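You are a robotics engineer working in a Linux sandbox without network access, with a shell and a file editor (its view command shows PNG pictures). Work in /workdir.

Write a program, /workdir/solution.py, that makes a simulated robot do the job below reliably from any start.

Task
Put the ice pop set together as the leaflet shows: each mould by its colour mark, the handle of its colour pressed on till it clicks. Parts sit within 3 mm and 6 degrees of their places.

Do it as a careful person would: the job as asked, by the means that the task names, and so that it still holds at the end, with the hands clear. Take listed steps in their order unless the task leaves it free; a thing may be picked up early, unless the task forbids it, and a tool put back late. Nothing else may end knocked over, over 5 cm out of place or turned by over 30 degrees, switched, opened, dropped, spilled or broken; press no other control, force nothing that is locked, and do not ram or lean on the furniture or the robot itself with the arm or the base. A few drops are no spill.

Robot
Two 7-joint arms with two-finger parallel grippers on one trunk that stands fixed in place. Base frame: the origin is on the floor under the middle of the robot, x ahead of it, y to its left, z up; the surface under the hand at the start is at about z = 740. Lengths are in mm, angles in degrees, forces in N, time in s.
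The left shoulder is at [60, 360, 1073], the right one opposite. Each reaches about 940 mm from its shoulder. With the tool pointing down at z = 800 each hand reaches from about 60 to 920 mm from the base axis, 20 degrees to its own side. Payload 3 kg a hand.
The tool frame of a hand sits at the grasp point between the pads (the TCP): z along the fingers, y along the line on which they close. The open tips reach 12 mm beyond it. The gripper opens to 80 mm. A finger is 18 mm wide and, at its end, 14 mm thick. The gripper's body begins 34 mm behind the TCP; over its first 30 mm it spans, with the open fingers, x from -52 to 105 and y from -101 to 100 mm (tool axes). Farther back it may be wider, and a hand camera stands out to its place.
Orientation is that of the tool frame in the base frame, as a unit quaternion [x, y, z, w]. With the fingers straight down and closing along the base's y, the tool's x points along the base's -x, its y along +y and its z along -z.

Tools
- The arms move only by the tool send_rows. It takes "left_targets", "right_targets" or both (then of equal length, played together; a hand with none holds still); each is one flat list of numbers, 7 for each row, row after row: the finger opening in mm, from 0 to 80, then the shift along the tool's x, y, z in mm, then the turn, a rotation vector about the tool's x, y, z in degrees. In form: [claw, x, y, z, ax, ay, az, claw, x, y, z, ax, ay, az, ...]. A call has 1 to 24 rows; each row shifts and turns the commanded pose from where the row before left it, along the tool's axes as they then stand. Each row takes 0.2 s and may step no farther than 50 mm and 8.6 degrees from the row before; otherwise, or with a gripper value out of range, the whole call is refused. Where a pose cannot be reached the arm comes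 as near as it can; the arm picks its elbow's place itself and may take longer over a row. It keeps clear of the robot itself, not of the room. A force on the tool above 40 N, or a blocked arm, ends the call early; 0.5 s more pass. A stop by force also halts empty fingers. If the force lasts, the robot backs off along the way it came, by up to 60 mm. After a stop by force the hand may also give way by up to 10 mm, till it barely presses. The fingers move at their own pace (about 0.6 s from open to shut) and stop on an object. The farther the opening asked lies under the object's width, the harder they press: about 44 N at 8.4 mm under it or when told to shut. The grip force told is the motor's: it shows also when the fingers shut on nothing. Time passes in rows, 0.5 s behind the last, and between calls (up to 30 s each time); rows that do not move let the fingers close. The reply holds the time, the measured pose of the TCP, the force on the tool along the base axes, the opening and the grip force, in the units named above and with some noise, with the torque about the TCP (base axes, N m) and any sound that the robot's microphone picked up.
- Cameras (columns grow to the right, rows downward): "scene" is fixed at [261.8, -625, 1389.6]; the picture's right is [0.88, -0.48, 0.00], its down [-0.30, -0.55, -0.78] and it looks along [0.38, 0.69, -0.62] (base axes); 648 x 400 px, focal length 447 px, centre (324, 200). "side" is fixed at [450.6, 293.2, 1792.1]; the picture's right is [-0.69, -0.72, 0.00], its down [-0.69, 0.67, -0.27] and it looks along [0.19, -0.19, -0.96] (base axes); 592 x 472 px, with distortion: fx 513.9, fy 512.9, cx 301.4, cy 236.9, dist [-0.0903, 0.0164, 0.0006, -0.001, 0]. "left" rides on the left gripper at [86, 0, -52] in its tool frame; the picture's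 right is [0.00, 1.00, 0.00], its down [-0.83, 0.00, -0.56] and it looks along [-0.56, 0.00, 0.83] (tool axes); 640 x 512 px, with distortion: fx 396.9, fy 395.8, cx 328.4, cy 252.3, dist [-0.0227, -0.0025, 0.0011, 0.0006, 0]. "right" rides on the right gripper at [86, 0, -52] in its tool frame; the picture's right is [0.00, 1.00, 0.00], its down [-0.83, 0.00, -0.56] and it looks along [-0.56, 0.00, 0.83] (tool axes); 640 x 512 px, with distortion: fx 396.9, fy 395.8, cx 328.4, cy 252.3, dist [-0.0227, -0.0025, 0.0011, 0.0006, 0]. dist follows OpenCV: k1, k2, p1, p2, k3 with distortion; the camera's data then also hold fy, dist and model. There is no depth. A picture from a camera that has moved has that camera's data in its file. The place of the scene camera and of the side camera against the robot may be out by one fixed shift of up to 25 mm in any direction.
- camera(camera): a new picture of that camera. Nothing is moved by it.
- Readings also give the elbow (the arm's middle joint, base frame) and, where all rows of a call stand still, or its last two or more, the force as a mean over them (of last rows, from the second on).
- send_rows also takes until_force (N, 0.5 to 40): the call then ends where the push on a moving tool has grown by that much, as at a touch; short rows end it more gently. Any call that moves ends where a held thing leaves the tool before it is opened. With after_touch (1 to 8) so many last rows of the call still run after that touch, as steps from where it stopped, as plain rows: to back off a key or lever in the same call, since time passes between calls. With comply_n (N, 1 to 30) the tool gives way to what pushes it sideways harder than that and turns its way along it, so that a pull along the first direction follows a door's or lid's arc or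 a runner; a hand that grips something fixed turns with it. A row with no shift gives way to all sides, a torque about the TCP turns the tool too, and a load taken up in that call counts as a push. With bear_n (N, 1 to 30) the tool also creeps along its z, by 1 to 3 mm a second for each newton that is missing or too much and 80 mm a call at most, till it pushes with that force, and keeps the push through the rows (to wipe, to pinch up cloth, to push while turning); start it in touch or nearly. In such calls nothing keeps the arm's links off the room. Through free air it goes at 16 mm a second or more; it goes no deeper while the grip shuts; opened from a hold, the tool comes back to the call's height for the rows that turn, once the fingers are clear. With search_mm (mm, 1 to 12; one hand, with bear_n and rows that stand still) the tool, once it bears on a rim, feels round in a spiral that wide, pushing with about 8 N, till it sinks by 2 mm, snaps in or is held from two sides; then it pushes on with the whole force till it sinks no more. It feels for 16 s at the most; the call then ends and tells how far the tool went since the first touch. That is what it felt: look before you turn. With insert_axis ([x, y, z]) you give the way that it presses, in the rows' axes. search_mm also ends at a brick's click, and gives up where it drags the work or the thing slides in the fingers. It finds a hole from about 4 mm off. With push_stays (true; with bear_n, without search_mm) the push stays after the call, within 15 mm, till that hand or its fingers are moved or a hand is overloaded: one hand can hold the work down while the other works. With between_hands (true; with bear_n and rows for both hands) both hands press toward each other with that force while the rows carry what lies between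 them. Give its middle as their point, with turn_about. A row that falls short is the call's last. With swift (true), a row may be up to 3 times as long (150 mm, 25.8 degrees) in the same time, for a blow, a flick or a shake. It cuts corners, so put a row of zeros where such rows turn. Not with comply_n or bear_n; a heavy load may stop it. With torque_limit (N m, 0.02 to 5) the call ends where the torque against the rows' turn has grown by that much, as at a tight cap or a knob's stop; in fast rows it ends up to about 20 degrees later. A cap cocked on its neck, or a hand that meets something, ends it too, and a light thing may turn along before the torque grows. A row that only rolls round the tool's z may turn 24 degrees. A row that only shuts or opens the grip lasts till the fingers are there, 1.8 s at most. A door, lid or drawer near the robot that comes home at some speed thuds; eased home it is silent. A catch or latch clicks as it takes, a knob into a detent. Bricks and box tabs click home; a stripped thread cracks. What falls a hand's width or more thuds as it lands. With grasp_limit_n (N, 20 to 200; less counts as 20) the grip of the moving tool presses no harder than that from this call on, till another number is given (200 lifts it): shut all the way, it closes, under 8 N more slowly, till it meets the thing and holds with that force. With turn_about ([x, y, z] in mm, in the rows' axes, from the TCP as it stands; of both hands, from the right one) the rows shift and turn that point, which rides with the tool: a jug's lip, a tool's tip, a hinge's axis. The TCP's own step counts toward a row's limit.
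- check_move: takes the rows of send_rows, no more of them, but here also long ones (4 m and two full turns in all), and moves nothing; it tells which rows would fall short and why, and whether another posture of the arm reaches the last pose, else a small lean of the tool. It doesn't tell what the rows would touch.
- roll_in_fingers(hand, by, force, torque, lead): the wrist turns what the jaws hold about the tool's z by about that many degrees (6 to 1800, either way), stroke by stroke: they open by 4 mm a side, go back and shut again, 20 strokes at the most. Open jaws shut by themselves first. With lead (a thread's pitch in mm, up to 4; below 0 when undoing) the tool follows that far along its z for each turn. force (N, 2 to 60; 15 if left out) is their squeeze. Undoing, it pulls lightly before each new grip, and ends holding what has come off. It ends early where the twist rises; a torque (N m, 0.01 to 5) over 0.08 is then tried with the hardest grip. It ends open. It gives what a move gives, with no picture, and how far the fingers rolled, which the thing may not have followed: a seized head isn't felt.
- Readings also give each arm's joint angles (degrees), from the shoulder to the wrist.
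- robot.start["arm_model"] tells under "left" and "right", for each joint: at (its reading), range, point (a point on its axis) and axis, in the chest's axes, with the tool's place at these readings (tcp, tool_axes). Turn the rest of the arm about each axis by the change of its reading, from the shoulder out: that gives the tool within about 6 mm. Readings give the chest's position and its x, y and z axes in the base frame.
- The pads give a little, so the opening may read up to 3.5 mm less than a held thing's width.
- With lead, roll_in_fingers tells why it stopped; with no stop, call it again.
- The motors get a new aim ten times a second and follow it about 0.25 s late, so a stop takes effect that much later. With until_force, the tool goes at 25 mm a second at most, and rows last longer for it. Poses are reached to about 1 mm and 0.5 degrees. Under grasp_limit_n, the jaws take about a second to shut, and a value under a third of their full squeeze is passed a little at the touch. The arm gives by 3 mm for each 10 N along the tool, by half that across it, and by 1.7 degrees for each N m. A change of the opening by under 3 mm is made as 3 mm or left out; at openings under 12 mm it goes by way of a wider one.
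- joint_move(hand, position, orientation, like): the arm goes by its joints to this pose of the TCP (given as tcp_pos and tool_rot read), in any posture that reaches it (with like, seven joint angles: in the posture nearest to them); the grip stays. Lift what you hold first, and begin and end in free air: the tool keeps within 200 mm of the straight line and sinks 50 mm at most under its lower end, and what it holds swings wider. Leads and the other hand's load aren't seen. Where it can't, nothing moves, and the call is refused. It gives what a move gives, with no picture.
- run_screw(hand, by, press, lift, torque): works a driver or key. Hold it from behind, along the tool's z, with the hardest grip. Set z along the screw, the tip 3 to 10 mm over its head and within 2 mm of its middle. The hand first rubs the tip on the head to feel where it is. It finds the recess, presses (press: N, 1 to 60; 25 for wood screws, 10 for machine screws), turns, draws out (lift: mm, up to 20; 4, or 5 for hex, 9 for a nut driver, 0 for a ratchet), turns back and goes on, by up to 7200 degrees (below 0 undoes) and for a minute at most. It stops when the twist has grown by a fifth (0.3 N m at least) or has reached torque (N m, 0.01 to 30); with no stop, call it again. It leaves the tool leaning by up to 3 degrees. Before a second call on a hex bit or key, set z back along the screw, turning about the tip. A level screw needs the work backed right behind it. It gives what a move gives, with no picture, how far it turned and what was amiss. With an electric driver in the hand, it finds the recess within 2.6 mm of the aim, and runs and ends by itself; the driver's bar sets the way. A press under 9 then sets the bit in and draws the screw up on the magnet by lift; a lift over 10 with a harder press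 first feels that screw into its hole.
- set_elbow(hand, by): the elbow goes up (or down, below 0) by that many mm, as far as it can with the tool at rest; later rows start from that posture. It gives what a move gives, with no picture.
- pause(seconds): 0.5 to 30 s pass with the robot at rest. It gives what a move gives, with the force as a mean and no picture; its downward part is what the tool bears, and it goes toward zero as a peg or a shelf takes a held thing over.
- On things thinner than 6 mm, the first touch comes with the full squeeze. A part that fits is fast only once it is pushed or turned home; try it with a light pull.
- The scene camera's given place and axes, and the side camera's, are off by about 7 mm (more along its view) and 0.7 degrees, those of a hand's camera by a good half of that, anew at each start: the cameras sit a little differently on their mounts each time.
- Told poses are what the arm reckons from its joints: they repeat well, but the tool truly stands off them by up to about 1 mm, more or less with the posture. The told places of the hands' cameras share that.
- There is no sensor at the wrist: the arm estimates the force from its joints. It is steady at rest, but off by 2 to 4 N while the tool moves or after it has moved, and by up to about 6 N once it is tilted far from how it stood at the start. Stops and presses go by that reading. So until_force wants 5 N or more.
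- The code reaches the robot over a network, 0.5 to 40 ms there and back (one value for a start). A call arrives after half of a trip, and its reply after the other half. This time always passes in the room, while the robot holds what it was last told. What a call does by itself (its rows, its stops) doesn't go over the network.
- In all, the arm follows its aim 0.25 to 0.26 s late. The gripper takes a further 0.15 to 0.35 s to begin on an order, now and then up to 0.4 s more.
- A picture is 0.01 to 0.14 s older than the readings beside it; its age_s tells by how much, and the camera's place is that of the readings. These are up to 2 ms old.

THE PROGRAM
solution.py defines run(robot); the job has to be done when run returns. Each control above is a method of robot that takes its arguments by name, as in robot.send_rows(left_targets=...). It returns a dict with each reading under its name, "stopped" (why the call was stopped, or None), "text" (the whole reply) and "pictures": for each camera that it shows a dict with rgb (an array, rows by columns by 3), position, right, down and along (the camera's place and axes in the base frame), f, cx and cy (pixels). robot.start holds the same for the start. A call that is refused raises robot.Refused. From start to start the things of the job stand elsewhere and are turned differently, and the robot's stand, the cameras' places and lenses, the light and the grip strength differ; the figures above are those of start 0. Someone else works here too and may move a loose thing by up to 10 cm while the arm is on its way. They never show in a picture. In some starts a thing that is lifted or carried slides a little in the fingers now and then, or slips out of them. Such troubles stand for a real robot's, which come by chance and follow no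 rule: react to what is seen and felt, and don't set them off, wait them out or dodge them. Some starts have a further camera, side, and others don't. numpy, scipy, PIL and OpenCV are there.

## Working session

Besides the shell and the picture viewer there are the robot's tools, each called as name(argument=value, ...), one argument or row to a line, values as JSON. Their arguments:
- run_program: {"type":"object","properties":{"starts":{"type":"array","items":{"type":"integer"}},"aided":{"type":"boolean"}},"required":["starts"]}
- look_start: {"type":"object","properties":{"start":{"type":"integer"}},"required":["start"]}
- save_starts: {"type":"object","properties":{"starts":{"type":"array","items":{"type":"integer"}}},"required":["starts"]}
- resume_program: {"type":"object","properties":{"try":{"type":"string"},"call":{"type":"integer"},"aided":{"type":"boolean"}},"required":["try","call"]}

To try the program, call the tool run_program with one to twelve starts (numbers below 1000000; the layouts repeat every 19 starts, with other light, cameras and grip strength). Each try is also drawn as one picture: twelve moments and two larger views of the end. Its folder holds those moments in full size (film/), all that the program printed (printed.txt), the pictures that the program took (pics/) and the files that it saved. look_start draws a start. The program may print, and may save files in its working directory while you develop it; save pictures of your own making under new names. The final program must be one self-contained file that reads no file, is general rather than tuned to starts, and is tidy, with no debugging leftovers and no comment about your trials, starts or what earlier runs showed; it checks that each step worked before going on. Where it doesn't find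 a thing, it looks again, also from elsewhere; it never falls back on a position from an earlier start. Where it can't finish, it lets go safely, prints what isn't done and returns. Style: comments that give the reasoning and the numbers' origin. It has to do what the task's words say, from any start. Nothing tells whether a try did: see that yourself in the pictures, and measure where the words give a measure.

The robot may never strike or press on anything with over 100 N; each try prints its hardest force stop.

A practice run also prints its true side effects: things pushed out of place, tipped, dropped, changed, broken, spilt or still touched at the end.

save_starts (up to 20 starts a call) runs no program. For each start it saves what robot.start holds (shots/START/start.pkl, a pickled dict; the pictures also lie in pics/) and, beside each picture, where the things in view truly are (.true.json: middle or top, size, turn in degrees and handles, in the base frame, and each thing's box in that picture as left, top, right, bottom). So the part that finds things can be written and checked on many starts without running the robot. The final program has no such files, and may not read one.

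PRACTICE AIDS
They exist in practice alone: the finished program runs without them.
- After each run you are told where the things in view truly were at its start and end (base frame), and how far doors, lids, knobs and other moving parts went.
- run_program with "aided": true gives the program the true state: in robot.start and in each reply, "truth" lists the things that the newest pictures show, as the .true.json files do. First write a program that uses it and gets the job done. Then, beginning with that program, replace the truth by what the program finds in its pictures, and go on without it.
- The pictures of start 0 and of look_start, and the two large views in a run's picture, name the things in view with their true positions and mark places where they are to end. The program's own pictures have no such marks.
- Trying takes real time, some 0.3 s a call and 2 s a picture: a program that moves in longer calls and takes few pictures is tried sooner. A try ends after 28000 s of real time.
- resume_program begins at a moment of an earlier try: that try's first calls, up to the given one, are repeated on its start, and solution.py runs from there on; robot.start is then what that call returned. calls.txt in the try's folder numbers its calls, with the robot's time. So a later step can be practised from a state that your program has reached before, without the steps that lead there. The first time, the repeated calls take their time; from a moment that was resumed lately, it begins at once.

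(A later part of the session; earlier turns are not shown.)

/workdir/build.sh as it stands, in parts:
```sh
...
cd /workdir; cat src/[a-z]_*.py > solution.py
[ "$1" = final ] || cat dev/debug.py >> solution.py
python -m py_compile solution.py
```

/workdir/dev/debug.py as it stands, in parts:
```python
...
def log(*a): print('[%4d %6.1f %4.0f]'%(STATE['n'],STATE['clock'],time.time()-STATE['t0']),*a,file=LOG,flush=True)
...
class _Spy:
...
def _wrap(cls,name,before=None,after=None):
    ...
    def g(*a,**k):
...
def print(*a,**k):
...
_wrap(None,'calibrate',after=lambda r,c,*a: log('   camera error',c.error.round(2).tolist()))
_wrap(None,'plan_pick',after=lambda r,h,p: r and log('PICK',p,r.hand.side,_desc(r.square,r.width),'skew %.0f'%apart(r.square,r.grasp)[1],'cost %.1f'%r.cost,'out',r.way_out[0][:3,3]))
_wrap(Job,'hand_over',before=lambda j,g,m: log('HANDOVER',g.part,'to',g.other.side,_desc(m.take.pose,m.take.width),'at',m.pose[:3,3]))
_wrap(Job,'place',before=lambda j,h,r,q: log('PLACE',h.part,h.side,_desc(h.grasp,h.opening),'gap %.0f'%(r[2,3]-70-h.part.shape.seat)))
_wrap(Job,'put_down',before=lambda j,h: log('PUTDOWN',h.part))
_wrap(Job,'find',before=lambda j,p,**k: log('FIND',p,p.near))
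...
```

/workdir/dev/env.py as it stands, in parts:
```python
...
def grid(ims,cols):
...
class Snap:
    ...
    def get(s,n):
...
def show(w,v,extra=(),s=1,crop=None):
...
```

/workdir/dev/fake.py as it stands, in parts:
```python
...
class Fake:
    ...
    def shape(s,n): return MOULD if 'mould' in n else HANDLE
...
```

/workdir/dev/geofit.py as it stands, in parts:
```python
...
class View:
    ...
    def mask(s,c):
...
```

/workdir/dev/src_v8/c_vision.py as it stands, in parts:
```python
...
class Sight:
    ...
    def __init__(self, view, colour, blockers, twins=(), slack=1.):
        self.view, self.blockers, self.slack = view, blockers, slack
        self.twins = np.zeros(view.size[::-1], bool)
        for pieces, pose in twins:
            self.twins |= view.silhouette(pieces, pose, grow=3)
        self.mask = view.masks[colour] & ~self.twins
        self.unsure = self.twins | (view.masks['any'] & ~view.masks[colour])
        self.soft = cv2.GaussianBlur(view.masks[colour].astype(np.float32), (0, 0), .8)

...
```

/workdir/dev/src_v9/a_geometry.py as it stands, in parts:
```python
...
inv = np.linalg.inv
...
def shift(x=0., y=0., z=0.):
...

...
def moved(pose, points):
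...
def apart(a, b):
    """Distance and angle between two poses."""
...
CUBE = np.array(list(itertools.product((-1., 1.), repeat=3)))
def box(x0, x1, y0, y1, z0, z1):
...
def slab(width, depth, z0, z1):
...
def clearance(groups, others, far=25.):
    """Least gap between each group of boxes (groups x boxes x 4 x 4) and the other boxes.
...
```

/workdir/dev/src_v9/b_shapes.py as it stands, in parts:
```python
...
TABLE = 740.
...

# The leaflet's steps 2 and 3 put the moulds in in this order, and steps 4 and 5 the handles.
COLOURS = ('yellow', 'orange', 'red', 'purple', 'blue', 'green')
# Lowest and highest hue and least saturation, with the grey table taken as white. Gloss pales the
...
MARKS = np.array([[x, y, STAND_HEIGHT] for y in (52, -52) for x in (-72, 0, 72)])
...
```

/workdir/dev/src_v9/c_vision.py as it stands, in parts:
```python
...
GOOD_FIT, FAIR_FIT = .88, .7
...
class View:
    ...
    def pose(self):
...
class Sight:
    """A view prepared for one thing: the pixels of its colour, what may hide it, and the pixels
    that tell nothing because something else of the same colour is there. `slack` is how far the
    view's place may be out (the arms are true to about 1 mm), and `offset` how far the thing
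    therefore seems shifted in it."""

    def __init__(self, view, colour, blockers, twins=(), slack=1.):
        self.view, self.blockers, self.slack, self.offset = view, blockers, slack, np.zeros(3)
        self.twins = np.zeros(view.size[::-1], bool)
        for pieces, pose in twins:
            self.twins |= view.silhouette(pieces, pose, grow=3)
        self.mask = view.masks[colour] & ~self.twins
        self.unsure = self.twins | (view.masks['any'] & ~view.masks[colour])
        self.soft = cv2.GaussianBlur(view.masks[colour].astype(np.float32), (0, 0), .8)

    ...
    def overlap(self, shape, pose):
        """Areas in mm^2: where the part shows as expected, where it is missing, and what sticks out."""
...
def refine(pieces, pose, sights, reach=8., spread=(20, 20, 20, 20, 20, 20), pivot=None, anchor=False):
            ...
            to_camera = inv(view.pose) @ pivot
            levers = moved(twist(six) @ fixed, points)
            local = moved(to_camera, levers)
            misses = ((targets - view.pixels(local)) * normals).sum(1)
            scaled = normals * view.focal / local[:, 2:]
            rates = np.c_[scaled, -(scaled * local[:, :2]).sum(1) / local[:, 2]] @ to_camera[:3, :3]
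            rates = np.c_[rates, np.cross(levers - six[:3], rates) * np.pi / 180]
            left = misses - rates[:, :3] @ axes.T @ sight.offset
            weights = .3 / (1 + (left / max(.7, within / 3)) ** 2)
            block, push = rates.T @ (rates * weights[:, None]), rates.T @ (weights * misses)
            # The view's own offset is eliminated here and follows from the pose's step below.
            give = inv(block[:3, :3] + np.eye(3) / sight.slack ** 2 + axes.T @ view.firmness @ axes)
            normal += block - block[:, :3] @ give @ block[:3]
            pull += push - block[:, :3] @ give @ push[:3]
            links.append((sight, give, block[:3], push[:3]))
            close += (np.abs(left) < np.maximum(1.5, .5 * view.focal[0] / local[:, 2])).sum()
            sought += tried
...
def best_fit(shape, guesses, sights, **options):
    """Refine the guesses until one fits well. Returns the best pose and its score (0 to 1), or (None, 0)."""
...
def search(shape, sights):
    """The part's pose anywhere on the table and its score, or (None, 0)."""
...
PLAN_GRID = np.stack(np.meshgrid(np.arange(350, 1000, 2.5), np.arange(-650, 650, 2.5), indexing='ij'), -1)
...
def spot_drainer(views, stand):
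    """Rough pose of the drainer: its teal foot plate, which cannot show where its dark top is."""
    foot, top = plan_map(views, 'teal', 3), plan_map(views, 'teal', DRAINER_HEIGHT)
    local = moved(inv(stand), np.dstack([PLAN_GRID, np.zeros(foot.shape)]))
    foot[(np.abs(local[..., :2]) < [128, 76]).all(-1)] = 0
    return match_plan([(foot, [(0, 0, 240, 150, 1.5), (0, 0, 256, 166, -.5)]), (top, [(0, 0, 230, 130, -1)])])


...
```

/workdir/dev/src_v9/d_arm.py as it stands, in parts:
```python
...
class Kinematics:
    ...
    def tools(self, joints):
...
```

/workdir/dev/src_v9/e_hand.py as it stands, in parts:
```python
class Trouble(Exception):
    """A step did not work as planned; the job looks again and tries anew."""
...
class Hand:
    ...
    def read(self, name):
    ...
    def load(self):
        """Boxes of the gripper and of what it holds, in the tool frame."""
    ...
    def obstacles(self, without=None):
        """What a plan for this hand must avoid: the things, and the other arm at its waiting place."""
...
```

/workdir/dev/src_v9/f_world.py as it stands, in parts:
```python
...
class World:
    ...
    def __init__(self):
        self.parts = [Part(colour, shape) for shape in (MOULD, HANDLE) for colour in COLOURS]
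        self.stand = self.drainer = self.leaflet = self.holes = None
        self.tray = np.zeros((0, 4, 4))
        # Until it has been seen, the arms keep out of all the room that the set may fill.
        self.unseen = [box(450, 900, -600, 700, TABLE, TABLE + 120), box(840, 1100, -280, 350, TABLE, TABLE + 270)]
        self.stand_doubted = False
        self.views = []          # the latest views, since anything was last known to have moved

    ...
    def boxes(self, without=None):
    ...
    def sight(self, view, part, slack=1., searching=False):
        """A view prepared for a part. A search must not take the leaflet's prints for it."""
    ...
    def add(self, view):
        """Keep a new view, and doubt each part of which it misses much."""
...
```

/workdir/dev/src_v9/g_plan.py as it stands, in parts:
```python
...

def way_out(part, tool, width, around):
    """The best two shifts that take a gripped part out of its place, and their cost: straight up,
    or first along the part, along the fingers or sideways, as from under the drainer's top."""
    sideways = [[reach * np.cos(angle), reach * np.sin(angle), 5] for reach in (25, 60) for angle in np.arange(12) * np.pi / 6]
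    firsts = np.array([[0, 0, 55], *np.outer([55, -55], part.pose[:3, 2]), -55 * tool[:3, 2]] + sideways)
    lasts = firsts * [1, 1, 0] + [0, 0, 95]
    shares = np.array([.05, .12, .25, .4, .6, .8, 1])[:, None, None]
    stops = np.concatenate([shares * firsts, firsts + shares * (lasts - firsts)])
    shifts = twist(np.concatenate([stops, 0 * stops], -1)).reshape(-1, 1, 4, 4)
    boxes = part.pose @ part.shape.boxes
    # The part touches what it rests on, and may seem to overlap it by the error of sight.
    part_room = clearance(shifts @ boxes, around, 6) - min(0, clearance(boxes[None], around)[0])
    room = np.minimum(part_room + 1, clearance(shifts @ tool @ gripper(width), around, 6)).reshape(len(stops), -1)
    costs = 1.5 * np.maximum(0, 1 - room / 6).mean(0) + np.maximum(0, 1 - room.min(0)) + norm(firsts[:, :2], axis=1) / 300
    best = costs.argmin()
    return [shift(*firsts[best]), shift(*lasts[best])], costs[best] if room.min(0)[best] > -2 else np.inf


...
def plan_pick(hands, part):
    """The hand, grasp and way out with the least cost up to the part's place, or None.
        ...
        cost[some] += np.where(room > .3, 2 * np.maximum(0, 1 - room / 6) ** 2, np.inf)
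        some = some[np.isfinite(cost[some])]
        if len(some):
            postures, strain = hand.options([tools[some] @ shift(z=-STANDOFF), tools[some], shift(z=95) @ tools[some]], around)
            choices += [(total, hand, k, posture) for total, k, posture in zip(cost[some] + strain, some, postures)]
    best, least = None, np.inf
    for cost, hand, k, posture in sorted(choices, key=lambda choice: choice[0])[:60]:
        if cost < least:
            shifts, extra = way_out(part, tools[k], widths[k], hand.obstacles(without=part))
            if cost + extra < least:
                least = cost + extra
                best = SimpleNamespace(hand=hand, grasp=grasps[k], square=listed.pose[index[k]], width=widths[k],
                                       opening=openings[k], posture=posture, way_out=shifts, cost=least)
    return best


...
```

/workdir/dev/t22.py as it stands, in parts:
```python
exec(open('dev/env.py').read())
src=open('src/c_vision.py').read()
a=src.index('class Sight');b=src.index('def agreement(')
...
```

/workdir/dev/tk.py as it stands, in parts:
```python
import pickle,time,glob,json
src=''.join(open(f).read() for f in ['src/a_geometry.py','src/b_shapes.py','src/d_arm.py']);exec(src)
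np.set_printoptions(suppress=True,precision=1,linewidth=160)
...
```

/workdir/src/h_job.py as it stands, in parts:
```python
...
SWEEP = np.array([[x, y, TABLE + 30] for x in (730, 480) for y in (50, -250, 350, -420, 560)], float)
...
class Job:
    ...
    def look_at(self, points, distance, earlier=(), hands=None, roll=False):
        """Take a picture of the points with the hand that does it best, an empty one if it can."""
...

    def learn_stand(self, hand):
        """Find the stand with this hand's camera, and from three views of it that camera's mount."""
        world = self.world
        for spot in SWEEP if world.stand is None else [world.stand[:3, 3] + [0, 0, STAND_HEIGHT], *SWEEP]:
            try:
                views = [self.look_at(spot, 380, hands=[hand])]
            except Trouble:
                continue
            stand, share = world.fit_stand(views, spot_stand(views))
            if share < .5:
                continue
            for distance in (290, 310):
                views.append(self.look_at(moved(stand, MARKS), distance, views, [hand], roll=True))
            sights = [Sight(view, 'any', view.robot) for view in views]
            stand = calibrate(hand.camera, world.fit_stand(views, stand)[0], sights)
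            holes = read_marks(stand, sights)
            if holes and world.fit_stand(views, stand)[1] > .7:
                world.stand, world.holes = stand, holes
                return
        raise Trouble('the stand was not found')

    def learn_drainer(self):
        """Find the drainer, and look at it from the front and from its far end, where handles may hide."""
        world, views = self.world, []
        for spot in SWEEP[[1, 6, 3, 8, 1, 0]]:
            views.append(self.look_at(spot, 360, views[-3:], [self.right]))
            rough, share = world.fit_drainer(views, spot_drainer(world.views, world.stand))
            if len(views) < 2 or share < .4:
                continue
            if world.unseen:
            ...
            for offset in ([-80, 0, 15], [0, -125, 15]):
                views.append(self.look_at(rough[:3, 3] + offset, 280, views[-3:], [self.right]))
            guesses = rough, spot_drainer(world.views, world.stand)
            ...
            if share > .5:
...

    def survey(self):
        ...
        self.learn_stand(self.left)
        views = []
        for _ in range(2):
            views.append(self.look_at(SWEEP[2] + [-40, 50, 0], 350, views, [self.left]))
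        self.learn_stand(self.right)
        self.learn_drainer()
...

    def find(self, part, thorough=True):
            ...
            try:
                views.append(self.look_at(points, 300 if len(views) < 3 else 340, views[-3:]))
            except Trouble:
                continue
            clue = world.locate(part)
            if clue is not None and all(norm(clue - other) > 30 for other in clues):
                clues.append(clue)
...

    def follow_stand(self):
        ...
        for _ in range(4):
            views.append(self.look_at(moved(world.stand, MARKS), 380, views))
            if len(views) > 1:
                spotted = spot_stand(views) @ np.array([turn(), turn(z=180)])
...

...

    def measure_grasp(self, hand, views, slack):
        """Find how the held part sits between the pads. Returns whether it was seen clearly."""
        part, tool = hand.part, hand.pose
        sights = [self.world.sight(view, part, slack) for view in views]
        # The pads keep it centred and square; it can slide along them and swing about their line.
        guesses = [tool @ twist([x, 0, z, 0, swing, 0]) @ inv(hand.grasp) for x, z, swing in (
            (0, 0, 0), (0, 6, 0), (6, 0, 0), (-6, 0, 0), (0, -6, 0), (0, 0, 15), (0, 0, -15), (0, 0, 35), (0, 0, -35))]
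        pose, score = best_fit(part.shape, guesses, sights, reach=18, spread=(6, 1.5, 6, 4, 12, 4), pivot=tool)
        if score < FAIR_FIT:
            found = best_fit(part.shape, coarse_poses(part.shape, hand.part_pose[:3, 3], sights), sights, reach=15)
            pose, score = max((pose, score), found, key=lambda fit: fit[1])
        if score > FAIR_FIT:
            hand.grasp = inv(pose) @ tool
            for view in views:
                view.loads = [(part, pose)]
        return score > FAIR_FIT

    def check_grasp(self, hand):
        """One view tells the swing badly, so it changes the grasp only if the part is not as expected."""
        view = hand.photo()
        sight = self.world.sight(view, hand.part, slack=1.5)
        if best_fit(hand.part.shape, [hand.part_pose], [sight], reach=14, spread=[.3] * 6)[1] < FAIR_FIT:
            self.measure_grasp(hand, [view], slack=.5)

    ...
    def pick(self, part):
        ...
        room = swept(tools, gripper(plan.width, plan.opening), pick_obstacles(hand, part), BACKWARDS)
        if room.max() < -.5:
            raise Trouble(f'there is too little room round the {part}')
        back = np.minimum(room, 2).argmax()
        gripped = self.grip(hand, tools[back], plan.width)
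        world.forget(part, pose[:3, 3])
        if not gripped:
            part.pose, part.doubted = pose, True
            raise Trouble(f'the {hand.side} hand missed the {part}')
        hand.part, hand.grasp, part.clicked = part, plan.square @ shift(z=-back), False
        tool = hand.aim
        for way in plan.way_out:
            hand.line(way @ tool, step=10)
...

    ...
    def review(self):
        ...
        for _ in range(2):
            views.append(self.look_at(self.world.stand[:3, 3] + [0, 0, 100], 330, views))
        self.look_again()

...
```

```bash
cd /workdir; python - <<'E'
import re,glob,numpy as np
for f in sorted(glob.glob('runs/010_start*/log.txt')+glob.glob('runs/008_start*/log.txt')):
    last=''
    for l in open(f):
        if 'PICK' in l or 'HANDOVER' in l or 'PLACE' in l: prev=last;last=l[18:90].strip()
        m=re.search(r'grasp True \w+ change \[([^\]]*)\]',l)
        if m:
            c=np.array(m[1].split(),float)
            if max(abs(c[3]),abs(c[5]))>2.2: print(f[5:17],l[1:5],c,prev[:60],'|',last[:40])
E
```

```text
008_start100  263 [ 0.7  0.3  0.8 -2.9  3.1 -3. ] PICK orange handle left w23 p[ 0. 10. 38.] lean75 skew 0 cos | HANDOVER orange handle to right w3 p[  0
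008_start100  360 [ 2.2 -0.7 -0.2 -5.3 -0.7 -2.2] HANDOVER orange handle to left w23 p[ 0.  0. 35.] lean30 at  | HANDOVER orange handle to left w23 p[ 0.
008_start100  377 [ 0.2  1.9 -0.7 -2.2  0.2 -2.9] HANDOVER orange handle to left w23 p[ 0.  0. 35.] lean30 at  | PLACE orange handle left w23 p[ 0.  0. 3
008_start102   73 [-0.6 -0.4  0.  -7.3 -0.4  0.6] PICK yellow mould left w46 p[ 0. 14. 38.] lean75 skew 8 cost | PLACE yellow mould left w46 p[ 0. 14. 38
008_start102  423 [-0.4  0.2  2.6  4.1  2.3  2. ] PICK red handle right w12 p[ -0.  -5. -43.] lean120 skew 8 c | HANDOVER red handle to left w8 p[ 0.  0.
008_start102  532 [ -1.1  -1.6  -0.9 -16.6  -0.1   0.4] PICK green handle left w12 p[  0.   6. -14.] lean90 skew 16  | HANDOVER green handle to right w8 p[ 0. 
008_start103  278 [-0.7  0.4  2.1  4.1  2.8  1.9] HANDOVER orange handle to left w8 p[ 0.  0. 37.] lean0 at [  | HANDOVER orange handle to left w8 p[ 0. 
008_start103  341 [ -0.8   1.5   0.6  13.8   8.9 -89.5] PICK red handle right w12 p[  0.   5. -43.] lean120 skew 24  | PICK red handle right w12 p[  0.   2. -4
008_start104  346 [ 2.5  1.5 -0.2  5.6  2.1  3. ] HANDOVER purple handle to right w8 p[ 0.  0. 37.] lean0 at [ | HANDOVER purple handle to right w8 p[ 0.
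008_start109  129 [-0.   0.5  0.7 -3.2 -7.7  0.5] PICK red mould left w46 p[ 0. 14. 38.] lean75 skew 8 cost 1. | PLACE red mould left w45 p[ 0. 15. 38.] 
008_start109  290 [  1.5  -0.2   1.5 -25.2   0.3   0.2] PICK orange handle right w12 p[  0.   6. -14.] lean90 skew 1 | HANDOVER orange handle to left w8 p[ 0. 
010_start108  278 [-1.6  0.6  2.4  4.6 -0.3 -3.7] PICK orange handle right w12 p[  0.   5. -43.] lean120 skew  | HANDOVER orange handle to left w8 p[ 0. 
010_start111  201 [ 0.5  1.4 -2.2 -2.3  0.3 -0.1] PICK blue mould left w46 p[ -0. -12.  41.] lean60 skew 0 cos | PLACE blue mould left w45 p[ -0. -12.  4
010_start112  272 [-0.7 -0.3  1.9 10.1  0.5  9.2] PICK orange handle right w12 p[  0.   4. -44.] lean135 skew  | HANDOVER orange handle to left w8 p[ 0. 
010_start114  279 [-0.3 -0.7  0.2 -7.2  0.6  0.9] PLACE blue mould left w45 p[ 0. 12. 41.] lean60 gap 20 | PICK green mould left w46 p[ -0. -12.  4
010_start114  448 [ -66.1  -20.4   59.  -103.4   -2.  -115.4] PICK purple handle left w10 p[25.  6.  8.] lean90 skew 0 cos | HANDOVER purple handle to right w3 p[  0
010_start114  459 [-83.4 -18.7  26.5 -31.5 152.6  15.4] HANDOVER purple handle to right w3 p[  0.   0. -40.] lean120 | HANDOVER purple handle to left w3 p[  0.
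010_start115  270 [-0.9 -0.8  2.3  4.   1.8  2.2] PICK orange handle right w12 p[  0.   5. -43.] lean120 skew  | HANDOVER orange handle to left w8 p[ 0. 
010_start116   84 [-1.7 -1.6  0.2 -6.  -0.6 -0.5] PLACE yellow mould left w45 p[ 0. 14. 38.] lean75 gap 14 | PICK orange mould left w46 p[ 0. 14. 38.
010_start117  456 [ 0.9  1.4  0.4 16.9 -0.8 -0.1] PICK green handle right w12 p[  0.   6. -14.] lean90 skew 16 | HANDOVER green handle to left w8 p[ 0.  
010_start118  251 [-0.5 -1.   0.2 -8.4  1.4  0.2] PLACE blue mould left w45 p[ 0. 10. 44.] lean45 gap 14 | PICK green mould left w46 p[ 0. 14. 34.]
010_start119  283 [ -1.3  -1.3   2.3 -11.5  -0.4  -3.2] PICK orange handle right w12 p[  0.   6. -12.] lean75 skew 1 | HANDOVER orange handle to left w23 p[ 0.
```

```bash
cd /workdir; grep -n "^\[ *4[3-9][0-9] " runs/010_start114/log.txt | cut -c1-220 | grep -v photo | head -50; cat dev/sum.sh; sh dev/sum.sh 010 | cut -c1-170
```

```text
278:[ 432  720.7 1031]       fit handle views 1 score 0.93 moved 0.9
279:[ 432  720.7 1031]    held left TRUE-err [0.7 0.  0.9] tilt 101/100
280:[ 432  720.7 1037] HANDOVER purple handle to right w3 p[  0.   0. -40.] lean120 at [530. 130. 860.]
283:[ 442  735.8 1051]       fit handle views 2 score 0.95 moved 5.8
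284:[ 442  735.8 1051]    grasp True left change [-1.9 -1.6 -1.1  1.3  3.5 -0.3] TRUE-err [2.8 2.4 0.7] tilt 118/118
285:[ 445  740.5 1055]    grip True opening 2.9 of 3 force 38.1 at [ 0.  -0.4  0.   0.1 -0.1  0.1] F [-2.5 -2.6  1.8]
287:[ 448  743.4 1059]       fit handle views 1 score 0.68 moved 0.1
288:[ 448  743.4 1059]       fit handle views 1 score 0.69 moved 7.4
289:[ 448  743.4 1060]       fit handle views 1 score 0.71 moved 38.2
290:[ 448  743.4 1060]    grasp True right change [ -66.1  -20.4   59.  -103.4   -2.  -115.4] TRUE-err [ 11.6  -2.3 -10.4] tilt 30/118
291:[ 448  743.4 1060]    held right TRUE-err [ 11.6  -2.3 -10.4] tilt 30/118
292:[ 448  743.4 1063] HANDOVER purple handle to left w3 p[  0.   0. -27.] lean90 at [530. 130. 860.]
295:[ 459  760.2 1084]       fit handle views 2 score 0.56 moved 24.0
296:[ 459  760.2 1085]       fit handle views 2 score 0.96 moved 7.7
297:[ 459  760.2 1085]    grasp True right change [-83.4 -18.7  26.5 -31.5 152.6  15.4] TRUE-err [ 0.5  0.9 -0. ] tilt 168/168
298:[ 459  760.2 1085] PRINT Trouble: the purple handle has slid in the right hand.
299:[ 459  760.2 1089] HANDOVER purple handle to left w8 p[ 0.  0. 37.] lean0 at [460. 130. 860.]
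302:[ 471  779.2 1110]       fit handle views 2 score 0.91 moved 1.6
303:[ 471  779.2 1110]    grasp True right change [ 0.3 -0.9 -0.2  0.2  0.7 -0.1] TRUE-err [0.8 1.6 0. ] tilt 85/85
304:[ 474  784.1 1115]    grip True opening 8.4 of 8 force 38.5 at [-0.   0.3 -0.6 -0.1  0.2 -0.2] F [-2.2 -1.5 -0.9]
306:[ 477  786.9 1118]       fit handle views 1 score 0.84 moved 0.2
307:[ 477  786.9 1118]    held left TRUE-err [0.5 2.1 0.4] tilt 86/85
308:[ 477  786.9 1118] PLACE purple handle left w8 p[ 0.  0. 37.] lean0 gap 0
309:[ 484  796.3 1131]    watch (array([ 846.8,  -82.2, 1017. ]), [-0.43, 0.83, -0.36], 'along jaws 0.66')
312:[ 489  802.9 1139]       stand share 0.92 [ 0.2  0.2  0.   0.  -0.1 -0.3] TRUE-err [0.7 1.4]
313:[ 489  802.9 1140]       fit handle views 2 score 0.88 moved 1.6
314:[ 489  802.9 1140]    grasp True left change [-0.6 -0.4  1.1  0.4  0.1 -0.1] TRUE-err [0.6 0.  0.2] tilt 0/0
315:[ 492  814.8 1151]    .. send_rows ['left_targets'] stopped: stopped in row 21 (left hand): the force on the tool changed by as much as  ['heard: snap'] [2.3, -0.9, 2.5] [-0.9, 0.6, 0.4]
316:[ 494  817.2 1154]    press True [-0.2  0.7 -0.6  0.3  0.3  0. ]
319:[ 499  823.5 1159]       fit handle views 2 score 0.98 moved 1.6
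320:[ 499  823.5 1159]    rest purple handle [745.7 134.3 830.1] done TRUE-err [0.7 0.3 1.1] tilt 0/0 off seat [ 0.   0.6  1.   0.1 -0.4 -0.3]
321:[ 499  823.5 1165] PICK blue handle right w8 p[ 0.  0. 37.] lean15 skew 0 cost 0.9 out [-0.6  0.3 55. ]
#!/bin/sh
# sum.sh RUNPREFIX : troubles of each try
for d in runs/$1*; do echo "== $d $(tail -1 $d/log.txt | cut -c1-18) handovers $(grep -c HANDOVER $d/log.txt) finds $(grep -c FIND $d/log.txt)"; grep -E 'PRINT|ROUTE.*None|DOUBT|PUTDOWN|REFUSED|TRUE-moved|Traceback|Error|travel off' $d/log.txt | sed -e 's/PRINT Trouble: //' | awk '{sub(/ +[0-9.]+ +[0-9]+\]/,"]"); print}' | cut -c1-130 | head -${2:-14}; done
== runs/010_start108 [ 477  813.8 1176] handovers 3 finds 0
[ 477] PRINT All moulds are in and all handles clicked on.
== runs/010_start110 [ 438  735.3 1083] handovers 1 finds 0
[ 438] PRINT All moulds are in and all handles clicked on.
== runs/010_start111 [ 486  795.8 1171] handovers 3 finds 0
[ 486] PRINT All moulds are in and all handles clicked on.
== runs/010_start112 [ 532  877.9 1257] handovers 6 finds 0
[ 156]       travel off right [-11.7   0.   11.6  -0.1  -1.8   0.6   1.4] [ 0.1 -0.5 -0.2  0.2 -0.1 -0.1]
[ 309] TRUE-moved handle drainer [728.0, -193.0, 773.0] [728.0, -191.0, 773.0] -81.0 -81.0
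[ 310] TRUE-moved handle drainer [728.0, -191.0, 773.0] [727.0, -189.0, 773.0] -81.0 -81.0
[ 532] PRINT All moulds are in and all handles clicked on.
== runs/010_start113 [ 475  793.2 1146] handovers 2 finds 0
[ 411] the blue handle has slid in the right hand.
[ 475] PRINT All moulds are in and all handles clicked on.
== runs/010_start114 [ 573  950.2 1275] handovers 5 finds 1
[  46] no camera gets there.
[ 175] the red mould slipped out of the left hand.
[ 344]       travel off right [  3.1   0.6  -5.4  -0.2 -11.5   0.1  12.1] [-0.3  0.1 -0.  -0.   0.1  0.2]
[ 459] the purple handle has slid in the right hand.
[ 573] PRINT All moulds are in and all handles clicked on.
== runs/010_start115 [ 476  788.7 1157] handovers 3 finds 0
[ 149]       travel off right [-10.8   0.3  10.9  -0.1  -0.9   0.6   0.7] [ 0.1 -0.   0.4  0.1 -0.   0.1]
[ 476] PRINT All moulds are in and all handles clicked on.
== runs/010_start116 [ 506  822.9 1191] handovers 5 finds 0
[ 148]       travel off right [-11.1   0.2  11.2  -0.2  -0.5   0.6   0.1] [ 0.   0.2 -0.2 -0.1  0.2  0. ]
[ 417] TRUE-moved handle drainer [682.0, -229.0, 773.0] [679.0, -230.0, 785.0] -99.0 -100.0
[ 418] TRUE-moved handle drainer [679.0, -230.0, 785.0] [666.0, -229.0, 803.0] -100.0 -102.0
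[ 420] TRUE-moved handle drainer [666.0, -229.0, 803.0] [668.0, -238.0, 773.0] -102.0 -94.0
[ 428] the green handle has slid in the right hand.
[ 438]       travel off left [ 0.2  0.4 -1.6 -1.4 -9.7  0.4  8.5] [-0.1  0.1  0.4  0.  -0.1  0.1]
[ 506] PRINT All moulds are in and all handles clicked on.
== runs/010_start117 [ 496  825.8 1176] handovers 3 finds 0
[  78] the yellow mould did not go home.
[ 496] PRINT All moulds are in and all handles clicked on.
== runs/010_start118 [ 547  902.2 1255] handovers 7 finds 0
[ 547] PRINT All moulds are in and all handles clicked on.
== runs/010_start119 [ 507  823.6 1204] handovers 4 finds 0
[ 132] the red mould did not go home.
[ 507] PRINT All moulds are in and all handles clicked on.
== runs/010_start120 [ 506  844.3 1219] handovers 4 finds 1
[  59] things are not where they were near the yellow mould.
[ 506] PRINT All moulds are in and all handles clicked on.
```

```bash
cd /workdir; cat > dev/t24.py <<'E'
exec(open('dev/env.py').read())
S=Snap('010_start114');ims=[]
for n in(37,41,448):
    w,v,P=S.get(n);ims.append(show(w,v))
w,v,P=S.get(448);p,T=v.loads[0];s=w.sight(v,p,1.5);ims.append(cv2.cvtColor(s.mask.astype(np.uint8)*255,cv2.COLOR_GRAY2BGR));print(s.overlap(p.shape,T))
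cv2.imwrite('my/s1.png',grid(ims,2))
E
OMP_NUM_THREADS=1 python dev/t24.py
```

```text
[468.8 101.5   0.6]
```

View /workdir/my/s1.png

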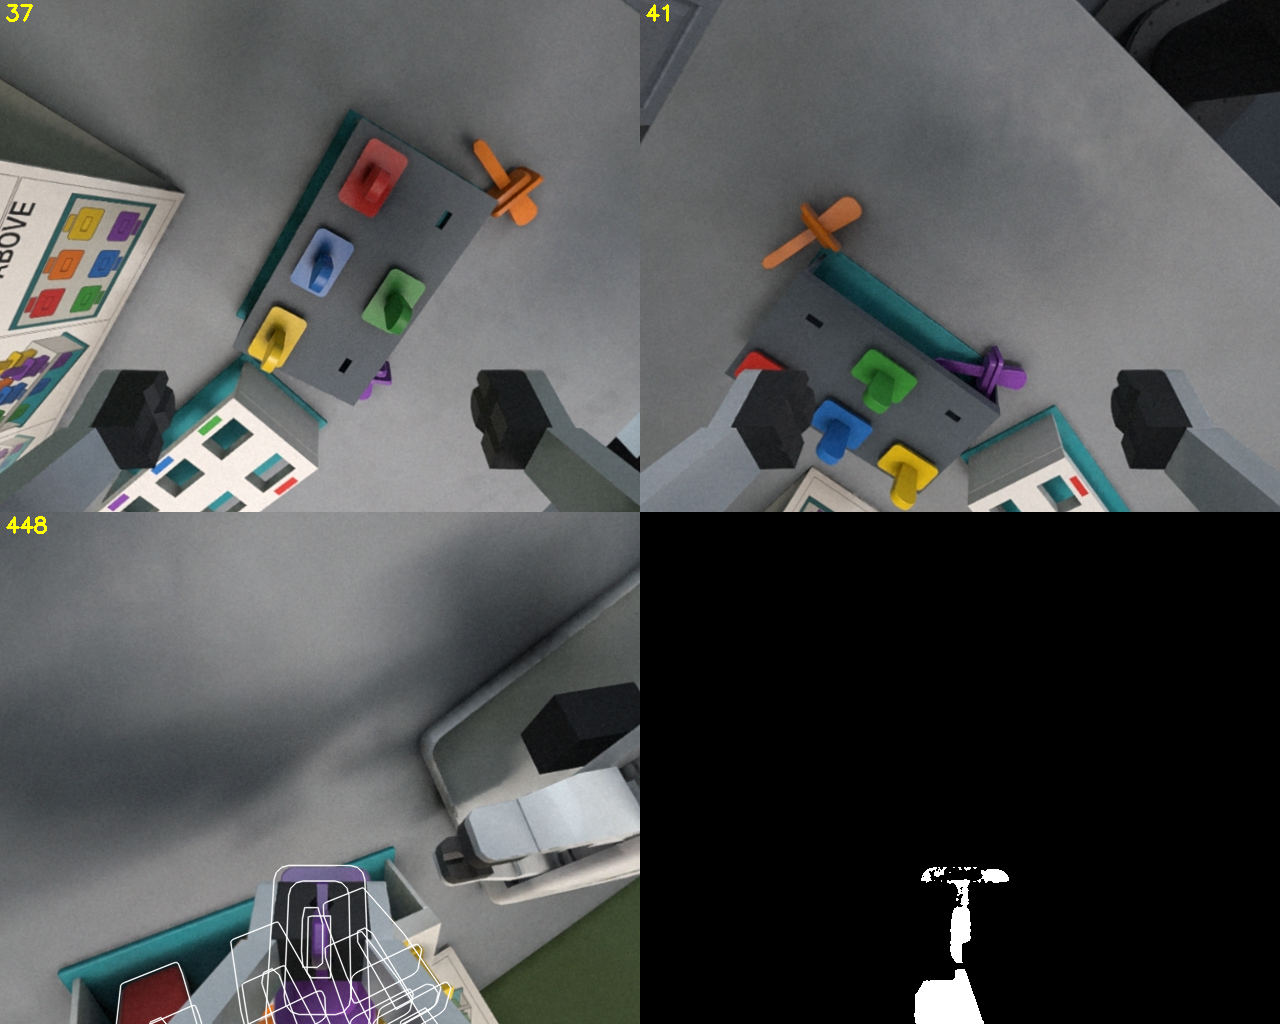

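```bash
cd /workdir; python - <<'E'
import re
def sub(f,a,b):
    s=open('src/'+f).read();assert s.count(a)==1,(f,a,s.count(a));open('src/'+f,'w').write(s.replace(a,b))
# way out with the squared pose
sub('g_plan.py','def way_out(part, tool, width, around):','def way_out(part, tool, square, width, around):')
sub('g_plan.py','''    boxes = part.pose @ part.shape.boxes
    # The part touches what it rests on, and may seem to overlap it by the error of sight.
    part_room = clearance(shifts @ boxes, around, 6) - min(0, clearance(boxes[None], around)[0])
''','''    # A skewed grip may or may not swing the part to the grasp `square`; only the table and the
    # racks' feet can hold it back without being moved.
    lying, swung = part.pose @ part.shape.boxes, tool @ inv(square) @ part.shape.boxes
    tall = around[moved(around, CUBE)[..., 2].max(1) > TABLE + 6]
    part_room = np.minimum(clearance(shifts @ lying, around, 6), clearance(shifts @ swung, tall, 6))
    # The part touches what it rests on, and may seem to overlap it by the error of sight.
    part_room -= min(0, clearance(lying[None], around)[0])
''')
sub('g_plan.py','''            shifts, extra = way_out(part, tools[k], widths[k], hand.obstacles(without=part))
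            if cost + extra < least:
                least = cost + extra
                best = SimpleNamespace(hand=hand, grasp=grasps[k], square=listed.pose[index[k]], width=widths[k],
                                       opening=openings[k], posture=posture, way_out=shifts, cost=least)
''','''            square = listed.pose[index[k]]
            cost += way_out(part, tools[k], square, widths[k], hand.obstacles(without=part))[1]
            if cost < least:
                least = cost
                best = SimpleNamespace(hand=hand, grasp=grasps[k], square=square, width=widths[k], opening=openings[k],
                                       posture=posture, cost=cost)
''')
sub('h_job.py','''        if room.max() < -.5:
            raise Trouble(f'there is too little room round the {part}')
        back = np.minimum(room, 2).argmax()
        gripped''','''        back = np.minimum(room, 2).argmax()
        grasp = plan.square @ shift(z=-back)
        ways, cost = way_out(part, tools[back], grasp, plan.width, hand.obstacles(without=part))
        if room[back] < -.5 or np.isinf(cost):
            raise Trouble(f'there is too little room round the {part}')
        gripped''')
sub('h_job.py','''part, plan.square @ shift(z=-back), False
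        tool = hand.aim
        for way in plan.way_out:''','''part, grasp, False
        tool = hand.aim
        for way in ways:''')
# own view counts less
sub('c_vision.py','''    view's place may be out (the arms are true to about 1 mm), and `offset` how far the thing
    therefore seems shifted in it."""''','''    view's place may be out (the arms are true to about 1 mm), `offset` how far the thing
    therefore seems shifted in it, and `weight` how much each of its edge points counts."""''')
sub('c_vision.py','''        self.view, self.blockers, self.slack, self.offset = view, blockers, slack, np.zeros(3)
''','''        self.view, self.blockers, self.slack = view, blockers, slack
        self.offset, self.weight = np.zeros(3), .3
''')
sub('c_vision.py','weights = .3 / (1','weights = sight.weight / (1')
sub('h_job.py','''    def measure_grasp(self, hand, views, slack):
        """Find how the held part sits between the pads. Returns whether it was seen clearly."""
        part, tool = hand.part, hand.pose
        sights = [self.world.sight(view, part, slack) for view in views]
''','''    def measure_grasp(self, hand, views, slack, least=FAIR_FIT):
        """Find how the held part sits between the pads. Returns whether the fit scored over `least`."""
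        part, tool = hand.part, hand.pose
        sights = [self.world.sight(view, part, slack) for view in views]
        # The first view is the hand's own: it grazes the part's sides, where gloss hides the true edge.
        sights[0].weight *= .4
''')
sub('h_job.py','spread=(6, 1.5, 6, 4, 12, 4), pivot=tool)\n        if score < FAIR_FIT:','spread=(6, 1.5, 6, .7, 12, .7), pivot=tool)\n        if score < least:')
sub('h_job.py','''        if score > FAIR_FIT:
            hand.grasp = inv(pose) @ tool
            for view in views:
                view.loads = [(part, pose)]
        return score > FAIR_FIT
''','''        if score > least:
            hand.grasp = inv(pose) @ tool
            for view in views:
                view.loads = [(part, pose)]
        return score > least
''')
sub('h_job.py','''so it changes the grasp only if the part is not as expected."""''','''so it changes the grasp only for a clearly better fit."""''')
sub('h_job.py','''        if best_fit(hand.part.shape, [hand.part_pose], [sight], reach=14, spread=[.3] * 6)[1] < FAIR_FIT:
            self.measure_grasp(hand, [view], slack=.5)''','''        score = best_fit(hand.part.shape, [hand.part_pose], [sight], reach=14, spread=[.3] * 6)[1]
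        if score < FAIR_FIT:
            self.measure_grasp(hand, [view], slack=.5, least=max(FAIR_FIT, score + .15))''')
# drainer
sub('b_shapes.py','''
# The leaflet's steps''','''# The room that the racks, the tray and the parts may fill, and the room of the leaflet behind them.
SET_ROOM, LEAFLET_ROOM = box(450, 900, -600, 700, TABLE, TABLE + 120), box(840, 1100, -280, 350, TABLE, TABLE + 270)

# The leaflet's steps''')
sub('f_world.py','''        self.unseen = [box(450, 900, -600, 700, TABLE, TABLE + 120), box(840, 1100, -280, 350, TABLE, TABLE + 270)]''','''        self.unseen = [SET_ROOM, LEAFLET_ROOM]''')
sub('c_vision.py','''    local = moved(inv(stand), np.dstack([PLAN_GRID, np.zeros(foot.shape)]))
    foot[(np.abs(local[..., :2]) < [128, 76]).all(-1)] = 0
''','''    # The stand's foot is teal as well, and so are its prints on the leaflet.
    for place in (stand @ slab(256, 152, 0, 4), LEAFLET_ROOM):
        foot[(np.abs(moved(inv(place), np.dstack([PLAN_GRID, np.zeros(foot.shape)]))[..., :2]) < 1).all(-1)] = 0
''')
sub('h_job.py','''            views.append(self.look_at(spot, 360, views[-3:], [self.right]))
            rough, share''','''            if not self.add_look(views, spot, 360, [self.right]):
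                continue
            rough, share''')
sub('h_job.py','''                views.append(self.look_at(rough[:3, 3] + offset, 280, views[-3:], [self.right]))''','''                self.add_look(views, rough[:3, 3] + offset, 280, [self.right])''')
sub('h_job.py','''    def learn_stand(self, hand):''','''    def add_look(self, views, points, distance, hands=None):
        """Add a picture from yet another side to the views. Returns whether one could be taken."""
        try:
            views.append(self.look_at(points, distance, views[-3:], hands))
        except Trouble:
            return False
        return True

    def learn_stand(self, hand):''')
sub('h_job.py','''            try:
                views = [self.look_at(spot, 380, hands=[hand])]
            except Trouble:
                continue
''','''            views = []
            if not self.add_look(views, spot, 380, [hand]):
                continue
''')
sub('h_job.py','''            views.append(self.look_at(SWEEP[2] + [-40, 50, 0], 350, views, [self.left]))''','''            self.add_look(views, SWEEP[2] + [-40, 50, 0], 350, [self.left])''')
sub('h_job.py','''            try:
                views.append(self.look_at(points, 300 if len(views) < 3 else 340, views[-3:]))
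            except Trouble:
                continue
''','''            if not self.add_look(views, points, 300 if len(views) < 3 else 340):
                continue
''')
sub('h_job.py','''            views.append(self.look_at(moved(world.stand, MARKS), 380, views))
            if len(views) > 1:''','''            if self.add_look(views, moved(world.stand, MARKS), 380) and len(views) > 1:''')
sub('h_job.py','''            views.append(self.look_at(self.world.stand[:3, 3] + [0, 0, 100], 330, views))''','''            self.add_look(views, self.world.stand[:3, 3] + [0, 0, 100], 330)''')
s=open('dev/debug.py').read()
s=s.replace(",'out',r.way_out[0][:3,3]))","))")
s=s.replace("_wrap(Job,'put_down'","_wrap(None,'way_out',after=lambda r,*a: __import__('sys')._getframe(2).f_code.co_name=='pick' and log('   way out',r[0][0][:3,3],'cost %.1f'%r[1]))\n_wrap(Job,'put_down'")
open('dev/debug.py','w').write(s)
E
./build.sh
cat > dev/t25.py <<'E'
exec(open('dev/env.py').read())
def desc(g,w): return 'w%.0f p%s lean%.0f'%(w,g[:3,3].round(),np.degrees(np.arccos(np.clip(-g[2,2],-1,1))))
class Mock:
    class Refused(Exception): pass
for run in sorted(glob.glob('runs/010_start*')+glob.glob('runs/008_start10[0-79]'))[int(sys.argv[1]):int(sys.argv[2])]:
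    S=Snap(run[5:]);start,_=pickle.load(open(run+'/rec.pkl','rb'));r=Mock();r.start=start;job=Job(r)
    seen=set()
    for e,f in zip(S.d,S.d[1:]):
        if 'pick' in e['why'] and e['held']=='None' and 'handle' in f['held'] and f['held'] not in seen:
            seen.add(f['held']);w,v,P=S.get(e['n']);p=P[f['held']]
            if p.pose[2,2]>.95: continue
            for h in job.hands: h.world=w;h.readings[h.side+'_joint angles']=h.home_posture
            t=time.time();pl=plan_pick(job.hands,p)
            if pl is None: print(run[-3:],p,'NO PICK');continue
            o=way_out(p,p.pose@pl.grasp,pl.square,pl.width,pl.hand.obstacles(without=p))
            print(run[-3:],p,pl.hand.side,desc(pl.square,pl.width),'skew %.0f cost %.1f out'%(apart(pl.square,pl.grasp)[1],pl.cost),o[0][0][:3,3],'%.1f'%o[1],'t %.0f'%(time.time()-t),flush=True)
E
OMP_NUM_THREADS=1 timeout 570 python dev/t25.py 0 30
```

```text
100 orange handle left w23 p[ 0. 10. 38.] lean75 skew 0 cost 4.1 out [-25.   0.   5.] 0.5 t 14
100 red handle right w12 p[  0.   0. -40.] lean120 skew 0 cost 1.8 out [  6.6 -11.6  53.4] 0.2 t 3
100 purple handle left w23 p[ 0. 10. 35.] lean90 skew 0 cost 3.9 out [-60.   0.   5.] 0.5 t 4
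101 orange handle right w12 p[  0.   0. -40.] lean135 skew 0 cost 2.0 out [-24.4  17.3  46.2] 0.1 t 3
101 red handle right w3 p[  0.   0. -27.] lean120 skew 0 cost 1.4 out [ 0.  0. 55.] 0.1 t 4
101 purple handle left w23 p[ -0. -10.  35.] lean90 skew 0 cost 3.5 out [ 0.  0. 55.] 0.0 t 2
102 orange handle right w10 p[27.  4.  8.] lean90 skew 8 cost 3.2 out [ 0.  0. 55.] 0.0 t 3
102 red handle right w12 p[ -0.  -5. -43.] lean120 skew 8 cost 2.9 out [ -0. -60.   5.] 0.4 t 3
102 green handle right w12 p[  0.   6. -14.] lean90 skew 16 cost 3.4 out [ 0.  0. 55.] 0.1 t 2
103 orange handle right w12 p[  0.   5. -43.] lean120 skew 8 cost 2.2 out [ 0.  0. 55.] 0.0 t 3
103 red handle right w10 p[29.  0.  8.] lean90 skew 16 cost 4.4 out [ 12.5 -21.7   5. ] 0.2 t 3
103 purple handle right w12 p[  0.   0. -27.] lean120 skew 0 cost 1.9 out [-52.   -7.3  16.3] 0.3 t 6
104 purple handle left w12 p[  0.   6. -42.] lean105 skew 16 cost 2.8 out [-19.9   5.3  51. ] 0.1 t 3
104 green handle right w12 p[  0.   0. -14.] lean105 skew 0 cost 2.0 out [-53.5  -9.2   9.1] 0.4 t 4
105 orange handle right w10 p[29.  0.  8.] lean90 skew 0 cost 2.8 out [-24.  -10.3  48.4] 0.2 t 3
105 purple handle right w23 p[ -0. -10.  35.] lean90 skew 0 cost 4.1 out [-60.   0.   5.] 0.5 t 3
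105 green handle right w23 p[ 0. 10. 35.] lean90 skew 0 cost 5.3 out [-52.  30.   5.] 0.5 t 3
106 orange handle right w10 p[-23.   6.   8.] lean90 skew 0 cost 3.9 out [ 0.  0. 55.] 0.0 t 3
106 green handle left w10 p[-23.   6.   8.] lean90 skew 8 cost 4.3 out [-10.5  -5.4  53.7] 0.1 t 2
107 purple handle right w23 p[ 0.  8. 33.] lean105 skew 0 cost 3.6 out [ 0.  0. 55.] 0.0 t 3
107 green handle left w10 p[23.  6.  8.] lean90 skew 8 cost 4.7 out [-12.5  21.7   5. ] 0.4 t 3
109 orange handle right w12 p[  0.   6. -14.] lean90 skew 16 cost 3.4 out [-21.7  12.5   5. ] 0.3 t 3
108 orange handle right w12 p[  0.   3. -45.] lean150 skew 0 cost 2.8 out [-35.5  -6.8  41.4] 0.2 t 4
108 purple handle left w23 p[ 0. 10. 35.] lean90 skew 0 cost 3.5 out [-5.1 14.5 52.8] 0.1 t 3
110 green handle right w12 p[  0.   0. -40.] lean120 skew 0 cost 1.9 out [-42.2 -31.8  15.3] 0.2 t 3
111 orange handle right w12 p[  0.   0. -40.] lean120 skew 0 cost 1.7 out [ 0.  0. 55.] 0.0 t 4
111 purple handle right w23 p[ 0. 10. 35.] lean90 skew 0 cost 3.7 out [ 0.  0. 55.] 0.2 t 3
112 orange handle right w12 p[  0.   4. -44.] lean135 skew 16 cost 3.1 out [ 0.  0. 55.] 0.1 t 3
112 red handle right w10 p[-27.   4.   8.] lean90 skew 8 cost 4.0 out [ -4.1 -38.5  39.1] 0.2 t 2
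112 purple handle right w10 p[25. -6.  8.] lean90 skew 8 cost 4.0 out [-13.7   8.4  52.6] 0.2 t 3
112 green handle left w10 p[23.  6.  8.] lean90 skew 0 cost 5.0 out [-15.8  10.9  51.6] 0.1 t 3
113 orange handle right w12 p[  0.   0. -40.] lean120 skew 0 cost 2.1 out [-21.7  12.5   5. ] 0.4 t 5
113 purple handle left w12 p[  0.   6. -12.] lean75 skew 0 cost 3.1 out [-52.  30.   5.] 0.5 t 3
114 orange handle right w23 p[ 0. 10. 35.] lean90 skew 0 cost 3.5 out [ 0.  0. 55.] 0.1 t 3
114 purple handle left w10 p[25.  6.  8.] lean90 skew 0 cost 4.1 out [-21.7 -12.5   5. ] 0.5 t 3
115 orange handle right w12 p[  0.   5. -43.] lean120 skew 8 cost 2.3 out [ -0.4 -16.3  52.5] 0.1 t 3
115 purple handle right w10 p[23.  6.  8.] lean90 skew 0 cost 4.3 out [-21.7  12.5   5. ] 0.4 t 3
116 purple handle right w10 p[-23.  -6.   8.] lean90 skew 8 cost 5.0 out [-25.   0.   5.] 0.5 t 3
116 green handle left w10 p[-25.   6.   8.] lean90 skew 8 cost 4.0 out [-15.5   2.9  52.7] 0.1 t 2
117 red handle right w12 p[  0.   6. -42.] lean105 skew 0 cost 2.1 out [ 0.  0. 55.] 0.1 t 3
117 purple handle right w12 p[  0.   0. -27.] lean120 skew 0 cost 1.8 out [-11.5  -0.2  53.8] 0.3 t 5
117 green handle right w12 p[  0.   6. -14.] lean90 skew 16 cost 3.5 out [-21.7  12.5   5. ] 0.4 t 2
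118 orange handle right w12 p[ -0.  -5. -43.] lean120 skew 0 cost 2.6 out [-52. -30.   5.] 0.3 t 3
118 red handle right w12 p[ -0.  -6. -42.] lean105 skew 0 cost 2.2 out [ 1.2 -1.  55. ] 0.1 t 3
118 purple handle right w12 p[  0.   5. -43.] lean120 skew 0 cost 2.0 out [ 0.  0. 55.] 0.1 t 3
119 orange handle right w12 p[  0.   6. -12.] lean75 skew 16 cost 4.5 out [-25.   0.   5.] 0.5 t 3
119 red handle right w12 p[  0.   0. -40.] lean120 skew 0 cost 1.8 out [ 7.2 -9.7 53.7] 0.1 t 3
119 purple handle left w23 p[ 0. 10. 35.] lean90 skew 0 cost 4.1 out [-60.   0.   5.] 0.5 t 4
120 orange handle right w12 p[  0.   0. -40.] lean135 skew 0 cost 2.0 out [-24.3  17.8  46. ] 0.1 t 4
120 red handle right w3 p[  0.   0. -14.] lean120 skew 0 cost 1.4 out [ 0.  0. 55.] 0.0 t 5
120 purple handle left w23 p[ -0. -10.  35.] lean90 skew 0 cost 3.4 out [ 0.  0. 55.] 0.0 t 3
```

```bash
cd /workdir; OMP_NUM_THREADS=1 timeout 570 python dev/fake.py 008_start104 120:slip 2>&1 | tail -5; grep -E "PRINT|Error|Traceback|FAKE" /tmp/fake/log.txt | cut -c1-150; grep -c "way out" /tmp/fake/log.txt
```

```text
All moulds are in and all handles clicked on.
in place: 12
[ 120  119.0   64] FAKE dropped red mould [664.9 343.8 753. ]
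[ 120  119.0   64] FAKE event ['120', 'slip']
[ 120  120.0   64] PRINT Trouble: the red mould slipped out of the left hand.
[ 381  381.0  155] PRINT Trouble: the right hand missed the purple handle.
[ 397  397.0  161] PRINT Trouble: the right hand missed the purple handle.
[ 526  526.0  193] PRINT All moulds are in and all handles clicked on.
13
```

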